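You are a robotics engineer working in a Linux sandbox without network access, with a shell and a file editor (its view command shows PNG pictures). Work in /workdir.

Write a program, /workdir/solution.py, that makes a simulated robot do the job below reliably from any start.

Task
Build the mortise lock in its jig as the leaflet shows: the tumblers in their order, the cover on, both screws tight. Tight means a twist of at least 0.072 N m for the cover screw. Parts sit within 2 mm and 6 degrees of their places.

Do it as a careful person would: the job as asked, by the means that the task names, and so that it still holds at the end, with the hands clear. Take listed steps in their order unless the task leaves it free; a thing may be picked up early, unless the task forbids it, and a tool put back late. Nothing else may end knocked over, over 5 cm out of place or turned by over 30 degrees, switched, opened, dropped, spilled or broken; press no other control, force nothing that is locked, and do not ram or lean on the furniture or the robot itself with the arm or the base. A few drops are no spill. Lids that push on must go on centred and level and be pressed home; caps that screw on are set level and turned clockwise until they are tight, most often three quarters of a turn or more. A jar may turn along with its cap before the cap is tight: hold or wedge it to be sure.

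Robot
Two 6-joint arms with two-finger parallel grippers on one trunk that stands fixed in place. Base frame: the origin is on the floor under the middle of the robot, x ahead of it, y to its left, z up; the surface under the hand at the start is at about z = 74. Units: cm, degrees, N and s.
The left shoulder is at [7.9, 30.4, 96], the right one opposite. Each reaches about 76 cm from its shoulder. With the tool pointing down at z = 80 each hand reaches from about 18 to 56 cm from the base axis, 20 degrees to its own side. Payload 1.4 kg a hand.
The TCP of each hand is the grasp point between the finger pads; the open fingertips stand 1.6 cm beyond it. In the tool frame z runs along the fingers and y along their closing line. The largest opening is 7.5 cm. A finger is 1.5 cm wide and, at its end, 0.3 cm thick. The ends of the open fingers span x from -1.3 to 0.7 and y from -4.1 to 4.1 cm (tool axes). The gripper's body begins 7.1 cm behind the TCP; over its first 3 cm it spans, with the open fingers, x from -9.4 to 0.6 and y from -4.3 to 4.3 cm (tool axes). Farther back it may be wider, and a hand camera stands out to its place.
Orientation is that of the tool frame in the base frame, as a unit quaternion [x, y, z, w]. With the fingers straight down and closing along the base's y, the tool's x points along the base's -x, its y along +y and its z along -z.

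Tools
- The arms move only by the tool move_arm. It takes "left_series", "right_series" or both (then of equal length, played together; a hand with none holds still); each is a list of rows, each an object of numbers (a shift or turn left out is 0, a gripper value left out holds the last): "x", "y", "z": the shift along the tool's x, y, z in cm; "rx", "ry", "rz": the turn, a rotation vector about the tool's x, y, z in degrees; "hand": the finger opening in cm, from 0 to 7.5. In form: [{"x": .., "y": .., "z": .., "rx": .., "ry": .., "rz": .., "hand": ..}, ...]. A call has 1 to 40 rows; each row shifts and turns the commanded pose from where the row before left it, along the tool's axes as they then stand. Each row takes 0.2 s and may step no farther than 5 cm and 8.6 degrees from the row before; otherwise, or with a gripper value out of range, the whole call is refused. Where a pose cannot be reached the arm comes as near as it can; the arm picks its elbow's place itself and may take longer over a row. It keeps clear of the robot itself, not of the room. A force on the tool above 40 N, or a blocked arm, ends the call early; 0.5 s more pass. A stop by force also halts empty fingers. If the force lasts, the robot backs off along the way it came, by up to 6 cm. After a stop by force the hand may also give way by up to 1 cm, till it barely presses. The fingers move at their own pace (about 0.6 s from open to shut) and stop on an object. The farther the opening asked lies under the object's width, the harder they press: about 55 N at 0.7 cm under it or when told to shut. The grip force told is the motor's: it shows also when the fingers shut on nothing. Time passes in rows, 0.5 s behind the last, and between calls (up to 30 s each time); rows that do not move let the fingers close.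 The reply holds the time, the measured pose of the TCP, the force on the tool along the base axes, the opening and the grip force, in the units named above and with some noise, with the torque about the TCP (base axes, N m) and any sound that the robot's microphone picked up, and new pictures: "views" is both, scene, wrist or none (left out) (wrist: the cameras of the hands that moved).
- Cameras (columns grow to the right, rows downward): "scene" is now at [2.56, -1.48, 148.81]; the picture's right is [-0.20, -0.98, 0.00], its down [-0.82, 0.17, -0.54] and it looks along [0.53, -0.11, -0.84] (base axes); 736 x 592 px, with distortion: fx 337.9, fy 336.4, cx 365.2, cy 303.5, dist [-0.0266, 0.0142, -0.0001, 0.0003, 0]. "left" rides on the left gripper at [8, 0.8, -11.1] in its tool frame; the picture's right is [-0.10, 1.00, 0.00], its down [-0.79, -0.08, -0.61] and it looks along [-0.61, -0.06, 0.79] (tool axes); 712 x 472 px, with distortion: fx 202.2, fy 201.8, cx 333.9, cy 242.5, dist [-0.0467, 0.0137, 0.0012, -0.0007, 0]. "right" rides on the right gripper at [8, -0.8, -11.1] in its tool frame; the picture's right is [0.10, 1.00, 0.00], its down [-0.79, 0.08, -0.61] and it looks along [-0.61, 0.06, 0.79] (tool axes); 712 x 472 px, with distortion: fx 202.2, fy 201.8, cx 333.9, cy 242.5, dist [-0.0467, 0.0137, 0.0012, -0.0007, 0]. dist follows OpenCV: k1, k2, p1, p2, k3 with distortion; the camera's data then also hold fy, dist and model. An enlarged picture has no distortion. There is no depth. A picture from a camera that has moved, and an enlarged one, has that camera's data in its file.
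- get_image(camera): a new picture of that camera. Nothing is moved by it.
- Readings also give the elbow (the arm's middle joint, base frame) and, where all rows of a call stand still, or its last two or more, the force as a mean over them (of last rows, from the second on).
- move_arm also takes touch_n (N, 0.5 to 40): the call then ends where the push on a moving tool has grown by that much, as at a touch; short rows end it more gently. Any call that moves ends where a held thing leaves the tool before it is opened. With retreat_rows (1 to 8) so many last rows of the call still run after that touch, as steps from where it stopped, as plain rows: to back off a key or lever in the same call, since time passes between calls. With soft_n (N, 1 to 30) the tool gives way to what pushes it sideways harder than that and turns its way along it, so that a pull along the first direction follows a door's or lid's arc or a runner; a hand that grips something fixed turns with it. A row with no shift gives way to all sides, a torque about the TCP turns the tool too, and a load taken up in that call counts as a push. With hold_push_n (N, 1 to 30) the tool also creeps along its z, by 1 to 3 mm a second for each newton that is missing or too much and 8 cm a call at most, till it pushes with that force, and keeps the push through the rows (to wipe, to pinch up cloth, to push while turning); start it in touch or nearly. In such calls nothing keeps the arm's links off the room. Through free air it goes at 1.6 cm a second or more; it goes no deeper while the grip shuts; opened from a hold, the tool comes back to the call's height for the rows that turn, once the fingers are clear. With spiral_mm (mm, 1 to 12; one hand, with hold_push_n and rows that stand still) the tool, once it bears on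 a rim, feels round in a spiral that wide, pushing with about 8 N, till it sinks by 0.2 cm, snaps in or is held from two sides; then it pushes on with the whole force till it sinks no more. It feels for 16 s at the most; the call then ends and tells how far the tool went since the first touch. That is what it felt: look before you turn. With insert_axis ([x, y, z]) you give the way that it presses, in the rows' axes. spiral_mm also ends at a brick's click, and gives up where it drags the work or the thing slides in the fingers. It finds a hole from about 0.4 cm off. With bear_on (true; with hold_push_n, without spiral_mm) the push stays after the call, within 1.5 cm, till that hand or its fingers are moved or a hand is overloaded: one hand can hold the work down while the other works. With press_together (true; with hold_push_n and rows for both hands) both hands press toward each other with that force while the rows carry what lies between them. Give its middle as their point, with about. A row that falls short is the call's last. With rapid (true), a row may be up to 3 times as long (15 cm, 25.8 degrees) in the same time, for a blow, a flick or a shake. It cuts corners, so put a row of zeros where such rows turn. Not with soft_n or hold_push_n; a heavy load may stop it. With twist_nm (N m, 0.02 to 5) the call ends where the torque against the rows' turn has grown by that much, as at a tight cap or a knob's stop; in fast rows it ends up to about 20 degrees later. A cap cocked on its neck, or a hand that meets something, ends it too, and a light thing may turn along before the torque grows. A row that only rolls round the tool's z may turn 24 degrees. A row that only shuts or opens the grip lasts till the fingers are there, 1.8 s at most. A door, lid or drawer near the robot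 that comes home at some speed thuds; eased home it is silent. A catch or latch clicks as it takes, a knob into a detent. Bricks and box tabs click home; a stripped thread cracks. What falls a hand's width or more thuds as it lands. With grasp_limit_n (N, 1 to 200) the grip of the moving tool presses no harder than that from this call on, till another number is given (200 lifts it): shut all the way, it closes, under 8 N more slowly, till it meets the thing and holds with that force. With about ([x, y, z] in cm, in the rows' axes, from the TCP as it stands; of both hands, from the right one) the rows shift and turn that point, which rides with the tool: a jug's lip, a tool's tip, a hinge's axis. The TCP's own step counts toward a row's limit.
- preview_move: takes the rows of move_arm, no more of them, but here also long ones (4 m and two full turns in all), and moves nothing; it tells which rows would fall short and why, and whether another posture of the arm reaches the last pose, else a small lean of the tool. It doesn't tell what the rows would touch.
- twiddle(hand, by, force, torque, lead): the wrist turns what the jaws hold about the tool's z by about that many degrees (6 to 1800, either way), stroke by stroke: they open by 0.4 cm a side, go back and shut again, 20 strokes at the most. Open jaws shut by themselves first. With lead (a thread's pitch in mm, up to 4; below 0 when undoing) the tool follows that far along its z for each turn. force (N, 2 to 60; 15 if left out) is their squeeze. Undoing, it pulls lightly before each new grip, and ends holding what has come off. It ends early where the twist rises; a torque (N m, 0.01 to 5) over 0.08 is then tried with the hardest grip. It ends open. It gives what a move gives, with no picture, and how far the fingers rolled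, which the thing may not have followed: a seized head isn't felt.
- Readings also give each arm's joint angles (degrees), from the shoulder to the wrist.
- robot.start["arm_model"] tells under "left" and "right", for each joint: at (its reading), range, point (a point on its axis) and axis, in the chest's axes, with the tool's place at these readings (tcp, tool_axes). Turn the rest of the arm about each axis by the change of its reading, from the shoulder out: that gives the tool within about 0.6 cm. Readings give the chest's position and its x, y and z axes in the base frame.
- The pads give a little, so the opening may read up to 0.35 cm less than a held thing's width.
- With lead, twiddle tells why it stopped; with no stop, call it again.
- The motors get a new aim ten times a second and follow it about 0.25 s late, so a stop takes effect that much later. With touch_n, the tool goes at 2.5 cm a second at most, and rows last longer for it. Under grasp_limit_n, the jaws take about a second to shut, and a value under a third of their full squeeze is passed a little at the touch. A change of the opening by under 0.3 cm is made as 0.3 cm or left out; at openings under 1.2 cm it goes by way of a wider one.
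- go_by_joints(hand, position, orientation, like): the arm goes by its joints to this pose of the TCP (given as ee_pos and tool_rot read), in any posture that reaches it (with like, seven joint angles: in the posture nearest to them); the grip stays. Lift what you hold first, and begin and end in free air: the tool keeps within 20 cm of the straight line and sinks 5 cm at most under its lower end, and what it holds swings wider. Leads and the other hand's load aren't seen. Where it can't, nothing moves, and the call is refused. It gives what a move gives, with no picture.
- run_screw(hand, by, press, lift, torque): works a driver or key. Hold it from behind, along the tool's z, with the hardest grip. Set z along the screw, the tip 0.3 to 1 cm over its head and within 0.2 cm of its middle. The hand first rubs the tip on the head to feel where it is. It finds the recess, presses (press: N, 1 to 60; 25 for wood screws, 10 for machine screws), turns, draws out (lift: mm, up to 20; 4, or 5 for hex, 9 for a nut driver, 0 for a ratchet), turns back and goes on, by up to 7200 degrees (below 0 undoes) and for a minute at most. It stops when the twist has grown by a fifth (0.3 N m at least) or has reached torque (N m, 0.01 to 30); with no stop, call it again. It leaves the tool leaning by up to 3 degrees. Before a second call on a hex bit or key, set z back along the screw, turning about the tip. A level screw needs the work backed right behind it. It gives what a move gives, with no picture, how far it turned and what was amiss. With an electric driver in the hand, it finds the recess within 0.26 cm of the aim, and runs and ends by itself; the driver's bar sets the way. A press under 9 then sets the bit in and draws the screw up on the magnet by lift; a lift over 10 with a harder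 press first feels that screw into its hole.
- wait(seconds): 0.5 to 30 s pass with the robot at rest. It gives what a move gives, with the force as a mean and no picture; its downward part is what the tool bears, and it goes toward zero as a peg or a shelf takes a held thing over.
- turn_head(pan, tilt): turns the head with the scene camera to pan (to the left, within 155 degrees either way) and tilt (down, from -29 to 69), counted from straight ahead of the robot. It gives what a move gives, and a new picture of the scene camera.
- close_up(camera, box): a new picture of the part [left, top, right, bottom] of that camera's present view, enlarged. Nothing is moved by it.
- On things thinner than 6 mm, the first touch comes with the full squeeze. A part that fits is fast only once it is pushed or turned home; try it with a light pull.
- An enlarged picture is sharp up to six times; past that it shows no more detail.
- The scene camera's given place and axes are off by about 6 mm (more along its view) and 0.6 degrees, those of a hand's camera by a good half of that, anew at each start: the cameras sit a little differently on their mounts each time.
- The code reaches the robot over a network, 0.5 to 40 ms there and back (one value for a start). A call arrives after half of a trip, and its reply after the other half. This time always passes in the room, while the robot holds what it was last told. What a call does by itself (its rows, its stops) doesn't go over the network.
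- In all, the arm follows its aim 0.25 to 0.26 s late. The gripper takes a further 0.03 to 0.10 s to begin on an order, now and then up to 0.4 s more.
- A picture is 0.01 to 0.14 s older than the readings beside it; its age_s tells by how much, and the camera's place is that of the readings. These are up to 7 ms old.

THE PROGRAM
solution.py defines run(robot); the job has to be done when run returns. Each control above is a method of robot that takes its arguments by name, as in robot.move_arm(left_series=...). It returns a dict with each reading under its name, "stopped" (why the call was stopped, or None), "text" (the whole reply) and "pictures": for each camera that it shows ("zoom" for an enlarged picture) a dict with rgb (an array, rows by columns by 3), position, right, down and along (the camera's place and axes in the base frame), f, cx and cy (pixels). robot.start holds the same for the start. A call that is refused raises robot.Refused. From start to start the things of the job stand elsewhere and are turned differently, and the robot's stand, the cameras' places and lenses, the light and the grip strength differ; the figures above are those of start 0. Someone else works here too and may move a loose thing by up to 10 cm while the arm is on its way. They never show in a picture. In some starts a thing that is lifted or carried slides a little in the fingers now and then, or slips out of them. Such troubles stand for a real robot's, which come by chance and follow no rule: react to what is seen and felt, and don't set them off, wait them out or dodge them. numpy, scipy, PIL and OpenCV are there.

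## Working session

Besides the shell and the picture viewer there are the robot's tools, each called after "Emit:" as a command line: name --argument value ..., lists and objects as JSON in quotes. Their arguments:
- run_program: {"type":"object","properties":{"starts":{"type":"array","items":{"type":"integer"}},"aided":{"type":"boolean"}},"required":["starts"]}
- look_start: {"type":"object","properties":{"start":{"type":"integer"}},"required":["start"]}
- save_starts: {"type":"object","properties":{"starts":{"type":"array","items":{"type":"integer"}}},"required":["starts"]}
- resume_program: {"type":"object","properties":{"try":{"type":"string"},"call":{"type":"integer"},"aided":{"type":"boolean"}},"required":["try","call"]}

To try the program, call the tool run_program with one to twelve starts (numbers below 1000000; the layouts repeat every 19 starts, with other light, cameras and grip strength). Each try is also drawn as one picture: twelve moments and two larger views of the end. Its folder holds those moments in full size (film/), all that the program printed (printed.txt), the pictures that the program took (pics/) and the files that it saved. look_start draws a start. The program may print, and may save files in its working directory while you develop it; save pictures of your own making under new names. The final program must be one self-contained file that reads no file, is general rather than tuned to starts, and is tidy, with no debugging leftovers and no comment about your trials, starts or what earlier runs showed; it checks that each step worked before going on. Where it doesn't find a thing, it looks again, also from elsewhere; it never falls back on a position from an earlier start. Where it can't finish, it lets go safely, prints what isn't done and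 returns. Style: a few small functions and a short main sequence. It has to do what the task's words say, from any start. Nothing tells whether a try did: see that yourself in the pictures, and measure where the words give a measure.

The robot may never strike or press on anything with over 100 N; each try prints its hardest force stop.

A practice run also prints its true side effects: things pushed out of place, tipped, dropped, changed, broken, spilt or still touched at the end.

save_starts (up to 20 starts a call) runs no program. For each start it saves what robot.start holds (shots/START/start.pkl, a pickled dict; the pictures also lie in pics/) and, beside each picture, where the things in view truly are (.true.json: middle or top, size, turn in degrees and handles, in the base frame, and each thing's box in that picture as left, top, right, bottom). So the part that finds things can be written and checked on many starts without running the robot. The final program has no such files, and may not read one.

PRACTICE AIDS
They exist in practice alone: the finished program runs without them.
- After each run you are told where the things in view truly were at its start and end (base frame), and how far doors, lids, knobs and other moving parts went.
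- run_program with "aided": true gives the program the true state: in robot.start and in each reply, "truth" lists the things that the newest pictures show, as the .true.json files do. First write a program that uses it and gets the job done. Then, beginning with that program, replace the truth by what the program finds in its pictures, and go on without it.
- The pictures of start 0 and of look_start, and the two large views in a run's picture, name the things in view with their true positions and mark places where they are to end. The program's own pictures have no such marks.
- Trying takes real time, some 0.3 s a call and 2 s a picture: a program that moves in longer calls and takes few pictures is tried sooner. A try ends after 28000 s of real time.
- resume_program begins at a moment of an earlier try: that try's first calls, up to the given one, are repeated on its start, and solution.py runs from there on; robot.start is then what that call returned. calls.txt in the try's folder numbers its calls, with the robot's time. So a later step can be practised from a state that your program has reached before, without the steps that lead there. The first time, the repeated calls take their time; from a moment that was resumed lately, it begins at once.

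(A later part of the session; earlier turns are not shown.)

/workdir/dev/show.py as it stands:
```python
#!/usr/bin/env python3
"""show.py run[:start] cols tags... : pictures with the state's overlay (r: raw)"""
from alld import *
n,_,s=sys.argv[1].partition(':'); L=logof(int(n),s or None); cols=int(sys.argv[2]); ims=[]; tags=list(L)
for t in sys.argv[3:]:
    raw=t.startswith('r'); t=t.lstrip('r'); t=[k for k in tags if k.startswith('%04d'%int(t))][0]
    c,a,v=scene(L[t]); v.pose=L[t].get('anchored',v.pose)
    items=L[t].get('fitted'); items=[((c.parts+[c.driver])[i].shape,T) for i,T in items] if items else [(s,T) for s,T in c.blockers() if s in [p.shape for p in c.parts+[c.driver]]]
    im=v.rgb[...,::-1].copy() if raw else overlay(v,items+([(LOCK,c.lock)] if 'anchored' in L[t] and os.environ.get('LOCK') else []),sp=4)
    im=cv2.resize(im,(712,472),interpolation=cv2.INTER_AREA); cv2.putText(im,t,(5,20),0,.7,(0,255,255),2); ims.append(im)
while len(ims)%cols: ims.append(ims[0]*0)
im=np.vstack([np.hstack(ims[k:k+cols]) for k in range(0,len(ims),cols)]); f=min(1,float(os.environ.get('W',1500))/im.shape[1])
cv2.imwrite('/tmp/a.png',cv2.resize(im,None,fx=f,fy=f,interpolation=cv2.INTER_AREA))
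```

Emit:
run_program --starts '[192,194,195,196,197,198,200,202,204,205,206,207]'

```text
start 192: the program ran to its end; ended at 1625 s after 846 calls; force stops 1, the hardest at 40 N; side effects: none; picture: runs/070_start192/film.png
truly, at the start (base frame, cm): latch bolt middle [60.7, 17.6, 75.2], turned 1.0 degrees; bolt spring middle [55.0, 22.2, 75.1], turned -83.0 degrees; spindle follower middle [44.4, 5.0, 75.1], turned 41.0 degrees; return rocker middle [53.9, 30.4, 75.2], turned -171.0 degrees; throw cam middle [34.2, 26.2, 74.7], turned -21.0 degrees; clutch motor middle [35.6, 19.4, 74.7], turned 64.0 degrees; deadbolt middle [56.3, -27.8, 75.2], turned 42.0 degrees; brass tumbler middle [45.8, -33.5, 75.4], turned -86.0 degrees; black tumbler middle [46.2, -39.0, 75.4], turned -86.0 degrees; steel tumbler middle [45.4, -28.0, 75.4], turned -86.0 degrees; bolt switch middle [36.5, -42.3, 74.7], turned 22.0 degrees; mortise cover middle [39.0, -9.9, 76.2], turned 99.0 degrees; cover screw middle [58.1, -37.3, 74.9], turned 115.0 degrees; cover plate rest middle [39.1, -8.6, 74.7], turned -88.0 degrees; bolt parts board middle [50.2, -34.7, 74.8], turned -86.0 degrees; mortise case middle [55.3, -5.0, 76.0], turned -90.0 degrees
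truly, at the end (base frame, cm): latch bolt middle [53.0, 0.7, 75.8], turned -89.0 degrees; spindle follower middle [56.5, -2.2, 75.9], turned -91.0 degrees; return rocker middle [58.8, -5.1, 75.8], turned -89.0 degrees; throw cam middle [53.0, -6.6, 75.8], turned -89.0 degrees; clutch motor middle [52.7, -2.9, 75.7], turned -90.0 degrees; deadbolt middle [54.0, -9.6, 75.8], turned -90.0 degrees; brass tumbler middle [55.8, -9.7, 75.5], turned -89.0 degrees; black tumbler middle [55.8, -9.7, 75.8], turned -89.0 degrees; steel tumbler middle [55.8, -9.7, 76.1], turned -89.0 degrees; mortise cover middle [55.5, -5.0, 77.4], turned -90.0 degrees
truly, parts that move: way bar (green end pushed in: it drives in; red: o slides from -5 (shut) to 5 (open) mm: 5 at the start, 5 to 5 on the way, 5 at the end; electric cross screwdriver shaft turns from 0 (shut) to 360 (open) degrees: 0 at the start, -4620.7 to 0.7 on the way, -4620.7 at the end
Setback: the left arm was stopped: stopped in row 6 (left hand): the held thing left the tool; the commanded pose is now the measured one
The latch has slipped out.
Setback: the spring is not in the fingers
Setback: the spring is not in the fingers
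Setback: the fingers did not close on the spring
Setback: the fingers did not close on the spring
Setback: the spring is not where it was
Setback: the fingers did not close on the right screw
Setback: the fingers did not close on the right screw
Setback: the fingers did not close on the right screw
The lock is built.

start 194: the program ran to its end; ended at 1205 s after 658 calls; force stops 0; side effects: none; picture: runs/070_start194/film.png
truly, at the start (base frame, cm): latch bolt middle [37.1, 40.4, 74.8], turned 39.0 degrees; bolt spring middle [48.0, 20.1, 75.1], turned -90.0 degrees; spindle follower middle [65.9, 6.4, 75.1], turned 168.0 degrees; return rocker middle [34.8, -17.8, 74.7], turned 54.0 degrees; throw cam middle [49.4, 23.6, 75.2], turned 164.0 degrees; clutch motor middle [40.6, -15.7, 74.7], turned 140.0 degrees; deadbolt middle [53.7, -31.3, 75.2], turned 1.0 degrees; brass tumbler middle [40.9, -34.2, 75.4], turned -89.0 degrees; black tumbler middle [41.0, -39.7, 75.4], turned -89.0 degrees; steel tumbler middle [40.8, -28.7, 75.4], turned -89.0 degrees; bolt switch middle [32.1, -32.0, 74.7], turned -131.0 degrees; mortise cover middle [35.3, 0.5, 76.2], turned -94.0 degrees; cover screw middle [38.2, -25.3, 74.9], turned -108.0 degrees; cover screw middle [28.4, -19.5, 74.3], turned -172.0 degrees; cover plate rest middle [36.5, -5.0, 74.7], turned -90.0 degrees; bolt parts board middle [45.3, -35.6, 74.8], turned -89.0 degrees
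truly, at the end (base frame, cm): latch bolt middle [48.0, 0.8, 75.8], turned -90.0 degrees; bolt spring middle [53.5, 0.8, 75.6], turned -90.0 degrees; return rocker middle [53.8, -5.1, 75.8], turned -88.0 degrees; clutch motor middle [47.7, -2.9, 75.7], turned -90.0 degrees; deadbolt middle [49.0, -9.6, 75.8], turned -90.0 degrees; brass tumbler middle [50.8, -9.6, 75.5], turned -90.0 degrees; black tumbler middle [50.8, -9.7, 75.8], turned -90.0 degrees; steel tumbler middle [50.8, -9.7, 76.1], turned -88.0 degrees; mortise cover middle [50.5, -5.1, 77.4], turned -90.0 degrees; cover screw middle [46.7, 2.9, 76.4], turned 26.0 degrees; cover screw middle [54.3, -12.8, 76.4], turned 45.0 degrees
truly, parts that move: way bar (green end pushed in: it drives in; red: o slides from -5 (shut) to 5 (open) mm: 5 at the start, 5 to 5 on the way, 5 at the end; electric cross screwdriver shaft turns from 0 (shut) to 360 (open) degrees: 0 at the start, -4631.9 to 0.1 on the way, -4631.8 at the end
The lock is built.

start 195: the program ran to its end; ended at 1355 s after 721 calls; force stops 0; side effects: none; picture: runs/070_start195/film.png
truly, at the start (base frame, cm): latch bolt middle [58.3, 9.7, 74.8], turned -19.0 degrees; bolt spring middle [48.0, 15.1, 75.1], turned -90.0 degrees; spindle follower middle [58.2, 31.0, 75.1], turned 50.0 degrees; return rocker middle [54.4, 20.6, 75.1], turned 155.0 degrees; throw cam middle [36.5, 9.1, 75.2], turned -71.0 degrees; clutch motor middle [31.4, 6.1, 74.7], turned -39.0 degrees; deadbolt middle [34.5, -43.3, 75.1], turned -4.0 degrees; brass tumbler middle [41.0, -37.0, 75.4], turned -91.0 degrees; black tumbler middle [40.9, -42.5, 75.4], turned -91.0 degrees; steel tumbler middle [41.1, -31.5, 75.4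], turned -91.0 degrees; bolt switch middle [47.0, -57.5, 74.7], turned -104.0 degrees; mortise cover middle [36.9, -9.1, 76.2], turned 89.0 degrees; cover screw middle [35.0, -32.5, 74.6], turned 141.0 degrees; cover screw middle [60.6, -21.7, 74.3], turned -110.0 degrees; bolt parts board middle [45.3, -38.6, 74.8], turned -91.0 degrees; cover plate rest middle [37.3, -6.1, 74.7], turned -92.0 degrees
truly, at the end (base frame, cm): latch bolt middle [48.0, -4.2, 75.8], turned -90.0 degrees; bolt spring middle [53.5, -4.2, 75.6], turned -90.0 degrees; spindle follower middle [51.5, -7.2, 75.9], turned -91.0 degrees; throw cam middle [48.0, -11.5, 75.8], turned -90.0 degrees; clutch motor middle [47.7, -7.9, 75.7], turned -90.0 degrees; deadbolt middle [49.0, -14.6, 75.8], turned -90.0 degrees; brass tumbler middle [50.8, -14.7, 75.5], turned -90.0 degrees; steel tumbler middle [50.9, -14.7, 76.1], turned -89.0 degrees; mortise cover middle [50.5, -10.1, 77.4], turned -90.0 degrees; cover screw middle [46.7, -2.1, 76.4], turned 33.0 degrees
truly, parts that move: way bar (green end pushed in: it drives in; red: o slides from -5 (shut) to 5 (open) mm: 5 at the start, 5 to 5 on the way, 5 at the end; electric cross screwdriver shaft turns from 0 (shut) to 360 (open) degrees: 0 at the start, 0 to 0 on the way, 0 at the end
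Setback: the spring sits badly in the fingers
Setback: the black tumbler is not in the fingers
Setback: the black tumbler is not in the fingers
The lock is built.

start 196: the program ran to its end; ended at 1344 s after 720 calls; force stops 0; side effects: none; picture: runs/070_start196/film.png
truly, at the start (base frame, cm): latch bolt middle [31.8, 52.4, 74.8], turned -171.0 degrees; bolt spring middle [43.0, 30.1, 75.1], turned -90.0 degrees; spindle follower middle [41.8, 25.5, 75.6], turned -52.0 degrees; return rocker middle [52.5, 32.4, 74.7], turned 14.0 degrees; throw cam middle [26.4, 19.1, 74.7], turned -50.0 degrees; clutch motor middle [45.5, 35.7, 75.2], turned 31.0 degrees; deadbolt middle [48.4, -21.0, 75.2], turned 1.0 degrees; brass tumbler middle [35.4, -27.6, 75.4], turned -82.0 degrees; black tumbler middle [36.1, -33.0, 75.4], turned -82.0 degrees; steel tumbler middle [34.6, -22.1, 75.4], turned -82.0 degrees; bolt switch middle [33.2, -41.5, 75.0], turned 37.0 degrees; mortise cover middle [29.1, 2.0, 76.2], turned -87.0 degrees; cover screw middle [48.9, -39.2, 74.6], turned -132.0 degrees; cover screw middle [43.0, -25.8, 74.8], turned 23.0 degrees; cover plate rest middle [29.1, 2.0, 74.7], turned -87.0 degrees; mortise case middle [45.3, 5.0, 76.0], turned -90.0 degrees
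truly, at the end (base frame, cm): latch bolt middle [43.0, 10.8, 75.8], turned -90.0 degrees; bolt spring middle [48.5, 10.9, 75.6], turned -90.0 degrees; spindle follower middle [46.5, 7.8, 75.9], turned -91.0 degrees; return rocker middle [48.8, 4.9, 75.8], turned -90.0 degrees; throw cam middle [43.0, 3.5, 75.8], turned -90.0 degrees; clutch motor middle [42.7, 7.2, 75.7], turned -90.0 degrees; deadbolt middle [44.0, 0.4, 75.8], turned -90.0 degrees; brass tumbler middle [45.8, 0.4, 75.5], turned -91.0 degrees; black tumbler middle [45.8, 0.4, 75.8], turned -91.0 degrees; steel tumbler middle [45.8, 0.4, 76.1], turned -89.0 degrees; bolt switch middle [44.2, -2.4, 75.7], turned -90.0 degrees; mortise cover middle [45.5, 5.0, 77.4], turned -90.0 degrees; cover screw middle [49.3, -2.8, 76.4], turned 63.0 degrees; cover screw middle [41.6, 12.9, 76.4], turned 20.0 degrees
truly, parts that move: way bar (green end pushed in: it drives in; red: o slides from -5 (shut) to 5 (open) mm: 5 at the start, 5 to 5 on the way, 5 at the end
Setback: the fingers did not close on the switch
Setback: the rocker sits badly in the fingers
Setback: the right arm was stopped: stopped in row 8 (right hand): the held thing left the tool; the commanded pose is now the measured one
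The black tumbler has slipped out.
Setback: the fingers did not close on the right screw
Setback: the fingers did not close on the right screw
The lock is built.

start 197: the program ran to its end; ended at 1390 s after 757 calls; force stops 0; side effects: none; picture: runs/070_start197/film.png
truly, at the start (base frame, cm): latch bolt middle [61.3, 26.9, 74.8], turned 165.0 degrees; bolt spring middle [48.0, 20.1, 75.1], turned -90.0 degrees; spindle follower middle [31.9, 24.1, 75.1], turned 69.0 degrees; return rocker middle [39.2, 42.2, 74.7], turned -121.0 degrees; throw cam middle [54.4, 38.9, 74.7], turned -45.0 degrees; clutch motor middle [30.0, 9.3, 74.7], turned 163.0 degrees; deadbolt middle [52.7, -27.0, 75.2], turned -170.0 degrees; brass tumbler middle [38.7, -31.5, 75.4], turned -90.0 degrees; black tumbler middle [38.7, -37.0, 75.4], turned -90.0 degrees; steel tumbler middle [38.7, -26.0, 75.4], turned -90.0 degrees; bolt switch middle [38.7, -48.6, 74.7], turned 166.0 degrees; mortise cover middle [36.9, -6.0, 76.2], turned 88.0 degrees; cover screw middle [48.4, -49.3, 74.3], turned 88.0 degrees; cover screw middle [51.5, -48.3, 74.3], turned -146.0 degrees; bolt parts board middle [43.0, -33.0, 74.8], turned -90.0 degrees; cover plate rest middle [36.7, -3.3, 74.7], turned -88.0 degrees
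truly, at the end (base frame, cm): latch bolt middle [48.0, 0.8, 75.8], turned -89.0 degrees; bolt spring middle [53.5, 0.7, 75.6], turned -90.0 degrees; spindle follower middle [51.5, -2.2, 75.9], turned -91.0 degrees; return rocker middle [53.8, -5.1, 75.8], turned -90.0 degrees; throw cam middle [48.1, -6.5, 75.8], turned -86.0 degrees; clutch motor middle [47.8, -2.8, 75.7], turned -90.0 degrees; deadbolt middle [48.9, -9.7, 75.8], turned -90.0 degrees; steel tumbler middle [50.8, -9.6, 76.1], turned -90.0 degrees; mortise cover middle [50.5, -5.1, 77.4], turned -90.0 degrees
truly, parts that move: way bar (green end pushed in: it drives in; red: o slides from -5 (shut) to 5 (open) mm: 5 at the start, 5 to 5 on the way, 5 at the end; electric cross screwdriver shaft turns from 0 (shut) to 360 (open) degrees: 0 at the start, 0 to 0 on the way, 0 at the end
Setback: the left arm was stopped: stopped in row 1 (right hand): the held thing left the tool; the commanded pose is now the measured one
The deadbolt has slipped out.
Setback: the cover does not go in
The lock is built.

start 198: the program ran to its end; ended at 1328 s after 692 calls; force stops 0; side effects: mortise case tipped; mortise case was pushed out of place; picture: runs/070_start198/film.png
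truly, at the start (base frame, cm): latch bolt middle [45.6, 18.3, 75.2], turned 78.0 degrees; bolt spring middle [43.0, 10.1, 75.1], turned -90.0 degrees; spindle follower middle [29.3, 28.1, 75.1], turned 61.0 degrees; return rocker middle [30.2, -1.0, 74.7], turned -160.0 degrees; throw cam middle [50.3, 8.1, 74.7], turned -117.0 degrees; clutch motor middle [33.2, 6.7, 75.2], turned -12.0 degrees; deadbolt middle [44.4, -46.0, 75.2], turned 96.0 degrees; brass tumbler middle [34.0, -42.8, 75.4], turned -89.0 degrees; black tumbler middle [34.1, -48.3, 75.4], turned -89.0 degrees; steel tumbler middle [33.9, -37.3, 75.4], turned -89.0 degrees; bolt switch middle [48.5, -59.0, 74.7], turned -52.0 degrees; mortise cover middle [26.1, -23.2, 75.7], turned -91.0 degrees; cover screw middle [24.5, -41.7, 74.3], turned -163.0 degrees; cover screw middle [44.9, -66.3, 74.3], turned 73.0 degrees; latch parts board middle [38.5, 12.5, 74.5], turned -90.0 degrees; bolt parts board middle [38.4, -44.2, 74.8], turned -89.0 degrees
truly, at the end (base frame, cm): latch bolt middle [55.7, -30.2, 75.5], turned 166.0 degrees; bolt spring middle [47.0, -30.6, 74.6], turned -48.0 degrees; spindle follower middle [49.8, -29.2, 74.8], turned -7.0 degrees; return rocker middle [55.7, -33.3, 74.5], turned -92.0 degrees; throw cam middle [43.2, -31.0, 74.7], turned 22.0 degrees; clutch motor middle [47.0, -54.7, 75.2], turned 58.0 degrees; deadbolt middle [46.5, -26.6, 75.5], turned 111.0 degrees; brass tumbler middle [48.3, -26.3, 75.5], turned 98.0 degrees; black tumbler middle [48.3, -26.9, 75.2], turned 77.0 degrees; steel tumbler middle [48.4, -26.2, 74.9], turned 100.0 degrees; bolt switch middle [54.2, -25.4, 74.5], turned -103.0 degrees; mortise cover middle [26.1, -23.2, 75.7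], turned -91.0 degrees; cover screw middle [55.4, 15.7, 74.3], turned -138.0 degrees; bolt parts board middle [38.4, -44.1, 74.8], turned -89.0 degrees
truly, parts that move: way bar (green end pushed in: it drives in; red: o slides from -5 (shut) to 5 (open) mm: 5 at the start, 5 to 5 on the way, 5 at the end; electric cross screwdriver shaft turns from 0 (shut) to 360 (open) degrees: 0 at the start, 0 to 0 on the way, 0 at the end
Setback: the cover is not where it was
Setback: the cover is not where it was
Setback: the cover is not where it was
Setback: the right camera has lost the lock
Setback: the right camera has lost the lock
Setback: the right arm was stopped: stopped in row 22 (right hand): the held thing left the tool; the commanded pose is now the measured one
The left screw has slipped out.
Setback: the right camera has lost the lock
Setback: the right camera has lost the lock
Setback: the right camera has lost the lock
Setback: the right camera has lost the lock
Setback: the fingers did not close on the left screw
Setback: the right camera has lost the lock
Setback: the right camera has lost the lock
Setback: the left camera has lost the lock
Setback: the left camera has lost the lock
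Giving up: the left camera has lost the lock
Not done: fit the left screw, fit the right screw, tighten the left screw, tighten the right screw

start 200: the program ran to its end; ended at 2086 s after 1194 calls; force stops 0; side effects: none; picture: runs/070_start200/film.png
truly, at the start (base frame, cm): latch bolt middle [50.2, 38.4, 75.0], turned 105.0 degrees; bolt spring middle [50.3, 22.9, 75.1], turned -99.0 degrees; spindle follower middle [38.2, 9.2, 75.1], turned 25.0 degrees; return rocker middle [37.1, 26.7, 75.2], turned -166.0 degrees; throw cam middle [63.9, 26.9, 74.7], turned -13.0 degrees; clutch motor middle [56.1, 19.0, 75.0], turned 118.0 degrees; deadbolt middle [37.2, -47.8, 75.1], turned -99.0 degrees; brass tumbler middle [44.4, -34.5, 75.4], turned -103.0 degrees; black tumbler middle [43.1, -39.9, 75.4], turned -103.0 degrees; steel tumbler middle [45.7, -29.2, 75.4], turned -103.0 degrees; bolt switch middle [32.8, -41.1, 74.7], turned 174.0 degrees; mortise cover middle [40.5, -10.3, 76.0], turned -73.0 degrees; cover screw middle [58.3, -38.1, 74.7], turned 2.0 degrees; cover screw middle [47.1, -44.1, 74.8], turned -51.0 degrees; latch parts board middle [46.2, 26.0, 74.5], turned -99.0 degrees; bolt parts board middle [48.3, -37.0, 74.8], turned -103.0 degrees
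truly, at the end (base frame, cm): latch bolt middle [53.1, 0.7, 75.8], turned -90.0 degrees; bolt spring middle [58.5, 0.7, 75.6], turned -90.0 degrees; spindle follower middle [56.5, -2.2, 75.9], turned -91.0 degrees; return rocker middle [58.9, -5.2, 75.8], turned -90.0 degrees; deadbolt middle [54.0, -9.6, 75.8], turned -90.0 degrees; brass tumbler middle [55.9, -9.7, 75.5], turned -90.0 degrees; steel tumbler middle [55.8, -9.7, 76.1], turned -89.0 degrees; mortise cover middle [55.5, -5.1, 77.4], turned -90.0 degrees; cover screw middle [58.3, -38.1, 74.7], turned 7.0 degrees
truly, parts that move: way bar (green end pushed in: it drives in; red: o slides from -5 (shut) to 5 (open) mm: 5 at the start, 5 to 5 on the way, 5 at the end
Setback: the cam is not in the fingers
Setback: the cam sits badly in the fingers
Setback: the brass tumbler does not go in
Setback: the right arm cannot reach there
Setback: the right arm cannot reach there
Setback: the steel tumbler sits badly in the fingers
Setback: the right arm was stopped: stopped in row 6 (right hand): the held thing left the tool; the commanded pose is now the measured one
The steel tumbler has slipped out.
Setback: the right arm was stopped: stopped in row 4 (right hand): the held thing left the tool; the commanded pose is now the measured one
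The steel tumbler has slipped out.
Setback: the left screw does not go in
Setback: the right screw is not where it was
Setback: the right screw is not where it was
Setback: the right screw is not where it was
Setback: the right screw cannot be reached
Setback: the right screw is not where it was
Setback: the right screw is not where it was
Setback: the right screw cannot be reached
Setback: the right screw is not where it was
Setback: the right screw is not where it was
Setback: the right screw cannot be reached
Setback: the right screw is not where it was
Setback: the right screw is not where it was
Giving up: the right screw is not where it was
Not done: fit the right screw, tighten the left screw, tighten the right screw

start 202: the program ran to its end; ended at 1672 s after 878 calls; force stops 0; side effects: none; picture: runs/070_start202/film.png
truly, at the start (base frame, cm): latch bolt middle [32.8, 10.2, 75.1], turned -133.0 degrees; bolt spring middle [48.3, 16.0, 75.1], turned -91.0 degrees; spindle follower middle [65.8, -0.4, 75.1], turned -33.0 degrees; return rocker middle [50.3, 21.0, 75.2], turned -143.0 degrees; throw cam middle [60.4, 34.7, 74.7], turned 116.0 degrees; clutch motor middle [54.6, 26.1, 75.0], turned 100.0 degrees; deadbolt middle [50.4, -28.5, 75.2], turned 115.0 degrees; brass tumbler middle [38.7, -36.5, 75.4], turned -90.0 degrees; black tumbler middle [38.7, -42.0, 75.4], turned -90.0 degrees; steel tumbler middle [38.7, -31.0, 75.4], turned -90.0 degrees; bolt switch middle [29.3, -33.0, 74.7], turned -110.0 degrees; mortise cover middle [36.8, -17.7, 76.0], turned 98.0 degrees; cover screw middle [47.6, -36.3, 74.8], turned 93.0 degrees; cover screw middle [34.7, -52.1, 74.4], turned -148.0 degrees; cover plate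 rest middle [36.3, -9.5, 74.7], turned -81.0 degrees; bolt parts board middle [43.0, -38.0, 74.8], turned -90.0 degrees
truly, at the end (base frame, cm): latch bolt middle [48.1, -4.2, 75.8], turned -90.0 degrees; bolt spring middle [53.6, -4.1, 75.7], turned -90.0 degrees; spindle follower middle [51.6, -7.2, 75.9], turned -91.0 degrees; return rocker middle [53.9, -10.1, 75.8], turned -90.0 degrees; throw cam middle [48.1, -11.5, 75.8], turned -90.0 degrees; deadbolt middle [49.0, -14.6, 75.8], turned -90.0 degrees; steel tumbler middle [50.8, -14.6, 76.1], turned -92.0 degrees; mortise cover middle [50.5, -10.1, 77.4], turned -90.0 degrees; cover screw middle [54.3, -17.8, 76.4], turned -11.0 degrees
truly, parts that move: way bar (green end pushed in: it drives in; red: o slides from -5 (shut) to 5 (open) mm: 5 at the start, 5 to 5 on the way, 5 at the end; electric cross screwdriver shaft turns from 0 (shut) to 360 (open) degrees: 0 at the start, 0 to 0 on the way, 0 at the end
Setback: the spring sits badly in the fingers
Setback: the left arm cannot reach there
Setback: the cover does not go in
The lock is built.

start 204: the program ran to its end; ended at 1418 s after 815 calls; force stops 0; side effects: none; picture: runs/070_start204/film.png
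truly, at the start (base frame, cm): latch bolt middle [49.6, 5.5, 75.2], turned -108.0 degrees; bolt spring middle [47.1, 14.6, 75.1], turned -91.0 degrees; spindle follower middle [50.6, 34.5, 75.1], turned -64.0 degrees; return rocker middle [40.5, 12.8, 75.2], turned 113.0 degrees; throw cam middle [41.5, 17.9, 75.3], turned -129.0 degrees; clutch motor middle [34.4, 2.6, 74.7], turned 52.0 degrees; deadbolt middle [38.6, -57.7, 74.8], turned 64.0 degrees; brass tumbler middle [40.3, -34.7, 75.4], turned -96.0 degrees; black tumbler middle [39.7, -40.1, 75.4], turned -96.0 degrees; steel tumbler middle [40.9, -29.2, 75.4], turned -96.0 degrees; bolt switch middle [51.5, -30.6, 75.2], turned -140.0 degrees; mortise cover middle [36.9, -10.1, 76.2], turned -89.0 degrees; cover screw middle [29.4, -19.4, 74.3], turned -74.0 degrees; cover screw middle [50.7, -37.2, 74.9], turned -165.0 degrees; bolt parts board middle [44.4, -36.6, 74.8], turned -96.0 degrees; electric cross screwdriver middle [61.7, -36.1, 89.9], turned -87.0 degrees
truly, at the end (base frame, cm): latch bolt middle [48.0, -4.3, 75.8], turned -90.0 degrees; bolt spring middle [53.5, -4.2, 75.7], turned -90.0 degrees; spindle follower middle [51.5, -7.2, 75.9], turned -91.0 degrees; return rocker middle [53.8, -10.1, 75.8], turned -89.0 degrees; throw cam middle [48.0, -11.5, 75.8], turned -89.0 degrees; clutch motor middle [47.7, -7.8, 75.7], turned -90.0 degrees; deadbolt middle [48.9, -14.6, 75.8], turned -90.0 degrees; brass tumbler middle [50.8, -14.6, 75.5], turned -92.0 degrees; steel tumbler middle [50.8, -14.7, 76.1], turned -89.0 degrees; bolt switch middle [49.3, -17.4, 75.7], turned -92.0 degrees; mortise cover middle [50.5, -10.1, 77.4], turned -90.0 degrees; cover screw middle [46.7,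 -2.1, 76.4], turned -45.0 degrees; cover screw middle [54.3, -17.8, 76.4], turned -3.0 degrees
truly, parts that move: electric cross screwdriver shaft turns from 0 (shut) to 360 (open) degrees: 0 at the start, 0 to 0 on the way, 0 at the end; way bar (green end pushed in: it drives in; red: o slides from -5 (shut) to 5 (open) mm: 5 at the start, 5 to 5 on the way, 5 at the end
Setback: the right arm was stopped: stopped in row 4 (right hand): the held thing left the tool; the commanded pose is now the measured one
Setback: the left screw does not go in
Setback: the fingers did not close on the left screw
Setback: the fingers did not close on the left screw
Setback: the left arm was stopped: stopped in row 1 (left hand): the held thing left the tool; the commanded pose is now the measured one
The left screw has slipped out.
The lock is built.

start 205: the program ran to its end; ended at 1411 s after 776 calls; force stops 1, the hardest at 40 N; side effects: none; picture: runs/070_start205/film.png
truly, at the start (base frame, cm): latch bolt middle [43.6, 29.9, 75.2], turned -49.0 degrees; bolt spring middle [53.0, 19.7, 75.1], turned -84.0 degrees; spindle follower middle [29.1, 27.2, 75.1], turned 75.0 degrees; return rocker middle [54.7, -2.9, 74.7], turned -16.0 degrees; throw cam middle [54.3, 14.7, 75.2], turned -143.0 degrees; clutch motor middle [56.7, 3.0, 74.7], turned 63.0 degrees; deadbolt middle [50.0, -33.7, 75.2], turned -177.0 degrees; brass tumbler middle [40.3, -37.9, 75.4], turned -87.0 degrees; black tumbler middle [40.6, -43.4, 75.4], turned -87.0 degrees; steel tumbler middle [40.1, -32.4, 75.4], turned -87.0 degrees; bolt switch middle [48.4, -41.0, 75.2], turned -85.0 degrees; mortise cover middle [33.0, -8.5, 76.2], turned -95.0 degrees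; cover screw middle [54.8, -35.2, 74.6], turned 6.0 degrees; cover screw middle [38.3, -55.2, 74.3], turned 91.0 degrees; cover plate rest middle [30.7, -10.2, 74.7], turned -94.0 degrees; mortise case middle [45.3, -10.0, 76.0], turned -90.0 degrees
truly, at the end (base frame, cm): latch bolt middle [43.0, -4.2, 75.8], turned -90.0 degrees; spindle follower middle [46.5, -7.2, 75.9], turned -90.0 degrees; return rocker middle [48.8, -10.1, 75.8], turned -90.0 degrees; deadbolt middle [43.9, -14.6, 75.8], turned -90.0 degrees; brass tumbler middle [45.8, -14.6, 75.5], turned -90.0 degrees; black tumbler middle [45.8, -14.6, 75.8], turned -90.0 degrees; steel tumbler middle [45.8, -14.6, 76.1], turned -90.0 degrees; bolt switch middle [44.2, -17.4, 75.7], turned -90.0 degrees; mortise cover middle [45.4, -10.0, 77.4], turned -90.0 degrees; cover screw middle [49.3, -17.8, 76.4], turned -152.0 degrees
truly, parts that move: way bar (green end pushed in: it drives in; red: o slides from -5 (shut) to 5 (open) mm: 5 at the start, 5 to 5 on the way, 5 at the end; electric cross screwdriver shaft turns from 0 (shut) to 360 (open) degrees: 0 at the start, 0 to 0 on the way, 0 at the end
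Setback: the right arm was stopped: stopped in row 11 (right hand): the force on the tool passed its limit at 40 N (the readings are from after the stop); the commanded pose is now the measured one
Setback: the left arm was stopped: stopped in row 7 (left hand): the held thing left the tool; the commanded pose is now the measured one
The latch has slipped out.
Setback: the right screw sits badly in the fingers
The lock is built.

start 206: the program ran to its end; ended at 1212 s after 663 calls; force stops 0; side effects: none; picture: runs/070_start206/film.png
truly, at the start (base frame, cm): latch bolt middle [35.8, 38.6, 74.8], turned -97.0 degrees; bolt spring middle [55.5, 19.2, 75.1], turned -91.0 degrees; spindle follower middle [38.8, 10.5, 75.1], turned -91.0 degrees; return rocker middle [46.7, 20.2, 75.2], turned 131.0 degrees; throw cam middle [36.0, 18.8, 74.7], turned 169.0 degrees; clutch motor middle [51.5, 21.7, 75.2], turned 95.0 degrees; deadbolt middle [47.8, -25.9, 75.2], turned 110.0 degrees; brass tumbler middle [37.1, -34.1, 75.4], turned -94.0 degrees; black tumbler middle [36.7, -39.5, 75.4], turned -94.0 degrees; steel tumbler middle [37.5, -28.6, 75.4], turned -94.0 degrees; bolt switch middle [38.0, -17.0, 74.7], turned 49.0 degrees; mortise cover middle [36.5, -5.0, 76.2], turned -90.0 degrees; cover screw middle [29.5, -41.6, 74.3], turned 107.0 degrees; cover screw middle [28.2, -36.2, 74.3], turned -96.0 degrees; cover plate rest middle [36.5, -5.0, 74.7], turned -90.0 degrees; mortise case middle [50.3, -5.0, 76.0], turned -90.0 degrees
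truly, at the end (base frame, cm): latch bolt middle [48.0, 0.8, 75.8], turned -90.0 degrees; spindle follower middle [51.5, -2.2, 75.9], turned -90.0 degrees; return rocker middle [53.9, -5.1, 75.8], turned -90.0 degrees; throw cam middle [48.0, -6.5, 75.8], turned -93.0 degrees; deadbolt middle [49.0, -9.6, 75.8], turned -90.0 degrees; brass tumbler middle [50.8, -9.7, 75.5], turned -89.0 degrees; steel tumbler middle [50.8, -9.7, 76.1], turned -90.0 degrees; bolt switch middle [49.2, -12.4, 75.7], turned -90.0 degrees; mortise cover middle [50.5, -5.0, 77.4], turned -90.0 degrees
truly, parts that move: way bar (green end pushed in: it drives in; red: o slides from -5 (shut) to 5 (open) mm: 5 at the start, 5 to 5 on the way, 5 at the end; electric cross screwdriver shaft turns from 0 (shut) to 360 (open) degrees: 0 at the start, 0 to 0 on the way, 0 at the end
Setback: the fingers did not close on the left screw
Setback: the right screw does not sit right
The lock is built.

start 207: the program ran to its end; ended at 1331 s after 723 calls; force stops 0; side effects: none; picture: runs/070_start207/film.png
truly, at the start (base frame, cm): latch bolt middle [49.4, 39.9, 75.2], turned -54.0 degrees; bolt spring middle [48.0, 30.1, 75.1], turned -90.0 degrees; spindle follower middle [60.1, 24.2, 75.1], turned -55.0 degrees; return rocker middle [30.7, 30.5, 74.7], turned 155.0 degrees; throw cam middle [45.9, 51.6, 74.7], turned -129.0 degrees; clutch motor middle [53.8, 33.6, 75.1], turned 117.0 degrees; deadbolt middle [29.6, -22.2, 74.8], turned -178.0 degrees; brass tumbler middle [38.7, -21.5, 75.4], turned -90.0 degrees; black tumbler middle [38.7, -27.0, 75.4], turned -90.0 degrees; steel tumbler middle [38.7, -16.0, 75.4], turned -90.0 degrees; bolt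 switch middle [58.2, -29.0, 74.7], turned -109.0 degrees; mortise cover middle [32.8, 9.0, 75.9], turned 106.0 degrees; cover screw middle [50.6, -16.5, 74.9], turned -135.0 degrees; cover screw middle [35.3, -44.4, 74.3], turned -133.0 degrees; cover plate rest middle [36.8, 1.3, 74.7], turned -76.0 degrees; latch parts board middle [43.5, 32.5, 74.5], turned -90.0 degrees
truly, at the end (base frame, cm): latch bolt middle [48.1, 10.8, 75.8], turned -89.0 degrees; bolt spring middle [53.5, 10.8, 75.7], turned -89.0 degrees; spindle follower middle [51.5, 7.8, 75.9], turned -92.0 degrees; return rocker middle [53.8, 4.9, 75.8], turned -90.0 degrees; throw cam middle [48.0, 3.5, 75.8], turned -90.0 degrees; deadbolt middle [48.9, 0.4, 75.8], turned -90.0 degrees; brass tumbler middle [50.9, 0.3, 75.5], turned -89.0 degrees; black tumbler middle [50.9, 0.3, 75.8], turned -88.0 degrees; steel tumbler middle [50.9, 0.3, 76.1], turned -91.0 degrees; bolt switch middle [49.3, -2.4, 75.7], turned -90.0 degrees; mortise cover middle [50.5, 4.9, 77.4], turned -90.0 degrees; cover screw middle [54.3, -2.8, 76.4], turned 99.0 degrees; cover screw middle [46.7, 12.9, 76.4], turned 67.0 degrees
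truly, parts that move: way bar (green end pushed in: it drives in; red: o slides from -5 (shut) to 5 (open) mm: 5 at the start, 5 to 5 on the way, 5 at the end; electric cross screwdriver shaft turns from 0 (shut) to 360 (open) degrees: 0 at the start, 0 to 0 on the way, 0 at the end
Setback: the fingers did not close on the motor
Setback: the left arm was stopped: stopped in row 7 (left hand): the held thing left the tool; the commanded pose is now the measured one
The motor has slipped out.
The lock is built.
```

```bash
cd /workdir/dev; F="^left_\|^right_\|^right j\|^chest\|^head\|BLOCKED\|settle\|post_obs"; ./lg 070_start198 "$F" | sed -n '/===== cover/,$p' | cut -c1-150 | head -90; grep -n "stock" ../runs/070_start198/log.txt | head
```

```text
377 ===== cover
377 choose_move cover right w 2.68 pick h-76 t-0 place h-75 t6 e83
379 guesses ['0.90', '0.81', '0.81', '0.73', '0.71']
379 spot cover False
380 guesses ['0.88', '0.84', '0.80', '0.80', '0.80']
380 spot cover False
380 approach:1644 < shift_part:2089 < fit_part:2114 < persist:2137 Setback('the cover is not where it was')
393 choose_move cover right w 2.68 pick h-76 t-0 place h-75 t6 e83
395 guesses ['0.92', '0.81', '0.80', '0.65', '0.89']
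395 spot cover False
396 guesses ['0.91', '0.90', '0.80', '0.78', '0.89']
396 spot cover False
396 approach:1644 < shift_part:2089 < fit_part:2114 < persist:2137 Setback('the cover is not where it was')
408 choose_move cover right w 2.68 pick h-76 t-0 place h-75 t6 e83
410 guesses ['0.85', '0.75', '0.74', '0.67', '0.65']
410 spot cover False
411 guesses ['0.85', '0.66', '0.92', '0.86', '0.77']
411 spot cover False
411 approach:1644 < shift_part:2089 < fit_part:2114 < persist:2137 Setback('the cover is not where it was')
426 lock 0426l q .82 [-.24 .24 -.43 -.21 .13 -.41]
426 refine 0426l q .73 [.77 -.57 -.72 .22 -.46 .36]
426 refine 0426l q .75 [.32 -.03 -.35 1.86 1.07 1.89]
426 refine 0426l q .69 [-.16 .22 -.23 -.61 -.43 -3.46]
426 seated False [.32 -.03 -.35 1.86 1.07 1.89]
426 noted False [.31 -.01 -.35 1.86 1.07 1.89]
426 spot cover True [45.62 -14.08 77.09] yaw 2 down [.02 -.03 -1. ]
426 choose_move cover right w 2.68 pick h62 t7 place h60 t6 e76
430 lock 0430l q .85 [.18 .18 .27 .11 .46 .28]
430 refine 0430l q .71 [.09 -.03 -.07 -1.36 3.28 1.16]
430 refine 0430l q .71 [.07 .1 .13 -.95 1.3 1.21]
430 refine 0430l q .73 [-.1 .09 -.48 -5.31 -.6 -2.18]
430 refine 0430l q .71 [-.01 -.02 .07 .19 -1.93 .14]
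430 seated True [.07 .1 .13 -.95 1.3 1.21]
430 noted True [.05 .08 .13 -.95 1.3 1.21]
430 spot cover True [45.29 -14.04 77.44] yaw 0 down [. -. -1.]
430 ===== left screw
443 choose_move left screw right w .92 pick h74 t-28 place h-36 t52 e103
445 guesses ['1.43', '1.26', '1.16', '0.95', '0.79']
445 refine 0445r q .62 [.02 -.01 . . -. .76]
445 noted False [-39.19 5.92 -1.88 .87 79.42 -1.11]
445 spot left screw True [24.05 -40.78 74.38] yaw 71 down [.98 -. -.18]
445 choose_move left screw right w .92 pick h71 t-27 place h-36 t52 e103
447 ground 74.1457364396004 74.50006661366315
452 at grasp [-.05 -.02 .05]
453 grip 0 .77 52.6
455 refine 0455r q .72 [. -.15 .04 -2.69 1.28 5.55]
458 lock 0458r q .60 [-.31 -.06 -.01 -.41 -.34 .08]
459 lock 0459l q .42 [.49 .45 -.18 .66 .43 .05]
460 lock 0460l q .73 [-1.1 .72 -.12 -.02 .87 -.3 ]
460 refine 0458r,0460l q .72 [.43 -.28 -.03 -1.19 -3.44 -.45]
463 lock 0463r q .56 [-.17 .13 .01 -.89 .23 .23]
464 lock 0464l q .70 [-.19 .03 .18 .36 .59 -.37]
464 refine 0463r,0464l q .70 [.04 -.02 -. .67 1.79 .47]
467 lock 0467r q .65 [-.36 .04 .08 -.53 .13 .12]
468 lock 0468l q .64 [-.11 .26 .08 -.14 .57 -.33]
468 refine 0467r,0468l q .52 [.27 -.22 -.03 -1.57 -.66 .14]
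468 refine 0467r,0468l q .52 [.29 -.2 -.03 -1.68 -.92 .5 ]
468 seated False [-.05 -.18 -.02 -1.43 -.5 -.04]
470 lock 0470r q .63 [-.04 .02 -.03 -.44 .34 .23]
471 lock 0471l q .65 [-.27 .06 .11 -.15 -.05 .53]
471 refine 0470r,0471l q .53 [-.09 .06 -. -.34 -.69 -.16]
471 refine 0470r,0471l q .53 [-.09 .06 -. -.5 -.81 -.09]
471 seated True [-.1 -.13 -.03 -1.28 -.6 -.11]
471 seated False c [-.1 -.13 -.03 -1.28 -.6 -.11]
473 lock 0473r q .61 [-. . .05 -.33 -.1 .83]
474 lock 0474l q .63 [.01 -.08 .04 -.12 .15 .18]
474 refine 0473r,0474l q .58 [-.09 .08 .01 .14 -.48 .01]
474 seated False [-.19 -.04 -.03 -.46 -.23 .13]
476 lock 0476r q .61 [. .01 .05 -.41 -.06 .7 ]
477 lock 0477l q .63 [. -.06 .04 -.14 .09 .23]
477 refine 0476r,0477l q .61 [-.02 .03 .02 1.48 1.62 .26]
477 seated False [-.2 -.01 -.02 .83 2. .17]
479 lock 0479r q .63 [.08 -.16 -. -.33 -.01 .54]
480 lock 0480l q .63 [.12 .06 .14 -.04 .23 -.01]
480 refine 0479r,0480l q .59 [.02 -.02 .01 -.07 .36 .12]
480 seated False [-.18 -.03 -.01 -.1 1.23 .18]
487 lock 0487r q .34 [.66 .42 -.77 -.16 .03 .29]
488 lock 0488r q .42 [1.5 -.53 -.85 -1.56 1.5 -2.38]
488 watch:1743 < sight_load:1755 < try_entry:1787 < lower_in:1808 < put_in:1850 < deliver:2076 < shift_part:2093 < fit_part:2114 < persist:2137 Setbac
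489 grip 0 .77 53.5
491 lock 0491r q .32 [.01 -.1 -.37 -.14 .49 .09]
492 lock 0492r q .44 [.47 -.22 -.42 .18 -.31 .97]
492 watch:1743 < sight_load:1755 < put_in:1849 < deliver:2076 < shift_part:2086 < fit_part:2114 < persist:2137 Setback('the right camera has lost the 
493 grip 0 .77 52.7
494 STOPPED move_arm stopped in row 22 (right hand): the held thing left the tool; the commanded pose is now the measured one
494 follow:722 < glide:741 < travel:1280 < put_down:1824 < set_aside:1839 < deliver:2074 < shift_part:2086 < fit_part:2114 < persist:2137 Blocked('the
495 grip 0 .0 40.6
509 stock right screw 1.30
509 choose_move left screw right w .92 pick h-47 t30 place h-140 t30 e103
511 guesses ['1.38', '1.05', '0.92', '0.90', '0.85']
1:[13 30s]   stock switch 1.35
520:[509 1354s]   stock right screw 1.30
```

View /workdir/runs/070_start198/film.png

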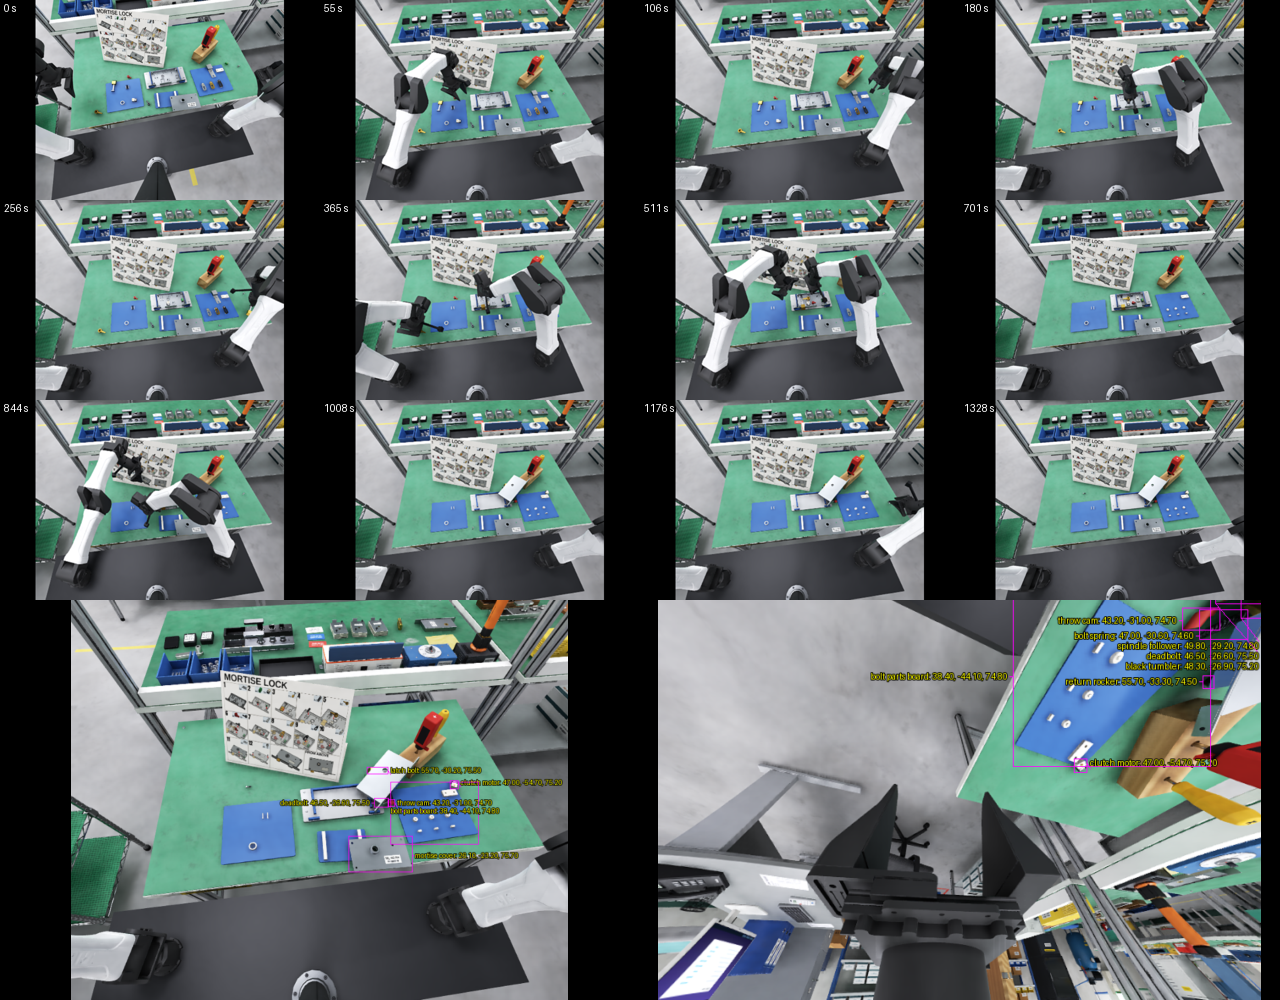

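```bash
cd /workdir/dev; ./show.py 70:198 3 379 380 395 426 430 487
```

```text
(no output)
```

View /tmp/a.png

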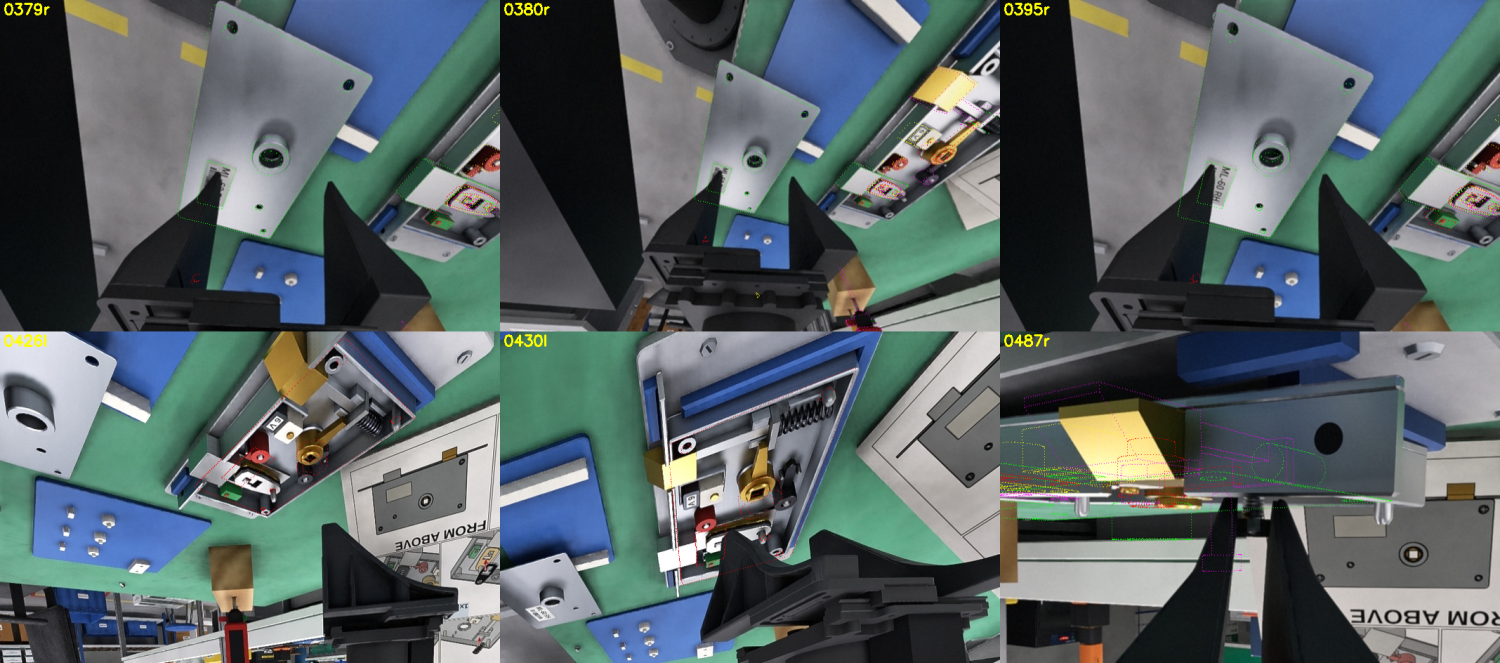

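```bash
cd /workdir/dev; F="^left_\|^right_\|^right j\|^chest\|^head\|BLOCKED\|settle\|post_obs\| lock [01]"; ./lg 070_start200 "$F" | sed -n '/===== right screw/,$p' | cut -c1-130 | head -70
```

```text
998 ===== right screw
998 choose_move right screw None
1000 guesses ['1.21', '1.19', '1.12', '1.12', '1.10']
1000 refine 1000l q .37 [.05 .02 -. .01 -.02 -1.15]
1000 spot right screw False
1001 guesses ['1.28', '1.26', '1.19', '1.17', '1.15']
1001 refine 1001l q .49 [-.15 .02 . -. -.01 -4.04]
1001 spot right screw False
1001 approach:1644 < shift_part:2089 < fit_part:2114 < persist:2137 Setback('the right screw is not where it was')
1015 stock right screw 1.17
1015 choose_move right screw None
1017 guesses ['0.99', '0.97', '0.56', '0.52', '0.51']
1017 spot right screw False
1018 guesses []
1018 spot right screw False
1018 approach:1644 < shift_part:2089 < fit_part:2114 < persist:2137 Setback('the right screw is not where it was')
1030 stock right screw 1.19
1030 choose_move right screw None
1032 guesses ['1.00', '0.95', '0.82', '0.81', '0.58']
1032 refine 1032l q .35 [.02 -.09 . -. -.05 -7.44]
1032 spot right screw False
1033 guesses []
1033 spot right screw False
1033 approach:1644 < shift_part:2089 < fit_part:2114 < persist:2137 Setback('the right screw is not where it was')
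1045 stock right screw 1.15
1045 choose_move right screw None
1048 guesses ['1.08', '1.02', '0.92', '0.78', '0.70']
1048 refine 1048l q .25 [.06 -. . . -. -.38]
1048 spot right screw False
1049 guesses ['1.37', '1.27', '1.14', '1.13', '1.25']
1049 refine 1049l q .55 [.44 -.3 . -. -.01 2.22]
1049 noted False [20.9 35.78 -1.43 2.79 80.14 -3.22]
1049 spot right screw True [80.66 23.27 74.87] yaw -5 down [.99 -. -.17]
1049 choose_move right screw None
1049 choose_move right screw None
1049 choose_move right screw None
1049 choose_move right screw None
1049 approach:1644 < shift_part:2089 < fit_part:2114 < persist:2137 Setback('the right screw cannot be reached')
1061 stock right screw 1.16
1061 choose_move right screw left w .92 pick h20 t48 place h-60 t48 e90
1064 guesses ['1.09', '0.85', '1.00', '0.90', '0.72']
1064 refine 1064l q .21 [. -.03 -. -.01 .01 .3 ]
1064 spot right screw False
1065 guesses ['0.91', '1.16', '1.15', '1.23', '1.04']
1065 refine 1065l q .42 [-.56 -.23 . . -. -3.26]
1065 spot right screw False
1065 approach:1644 < shift_part:2089 < fit_part:2114 < persist:2137 Setback('the right screw is not where it was')
1077 stock right screw 1.19
1077 choose_move right screw left w 1.6 pick h-5 t48 place h-85 t48 e82
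1080 guesses []
1080 spot right screw False
1081 guesses []
1081 spot right screw False
1081 approach:1644 < shift_part:2089 < fit_part:2114 < persist:2137 Setback('the right screw is not where it was')
1093 stock right screw 1.20
1093 choose_move right screw left w .92 pick h2 t48 place h-100 t48 e69
1096 guesses ['0.96', '0.70', '1.04', '1.05', '0.93']
1096 refine 1096l q .26 [.29 .01 . .01 -.01 1.4 ]
1096 spot right screw False
1097 guesses ['1.18', '1.13', '1.07', '1.03', '0.74']
1097 refine 1097l q .51 [.13 -1.08 -. -. -.01 3.4 ]
1097 noted False [17.39 34.75 -1.42 1.15 79.7 -1.16]
1097 spot right screw True [77.13 22.33 74.87] yaw -2 down [.98 -. -.18]
1097 choose_move right screw None
1097 approach:1644 < shift_part:2089 < fit_part:2114 < persist:2137 Setback('the right screw cannot be reached')
1109 stock right screw 1.21
1109 choose_move right screw left w .92 pick h2 t48 place h-100 t48 e69
1112 guesses ['0.88', '0.65', '1.03', '0.98', '0.98']
1112 refine 1112l q .23 [.69 . . -.01 -.05 -.2 ]
1112 spot right screw False
```

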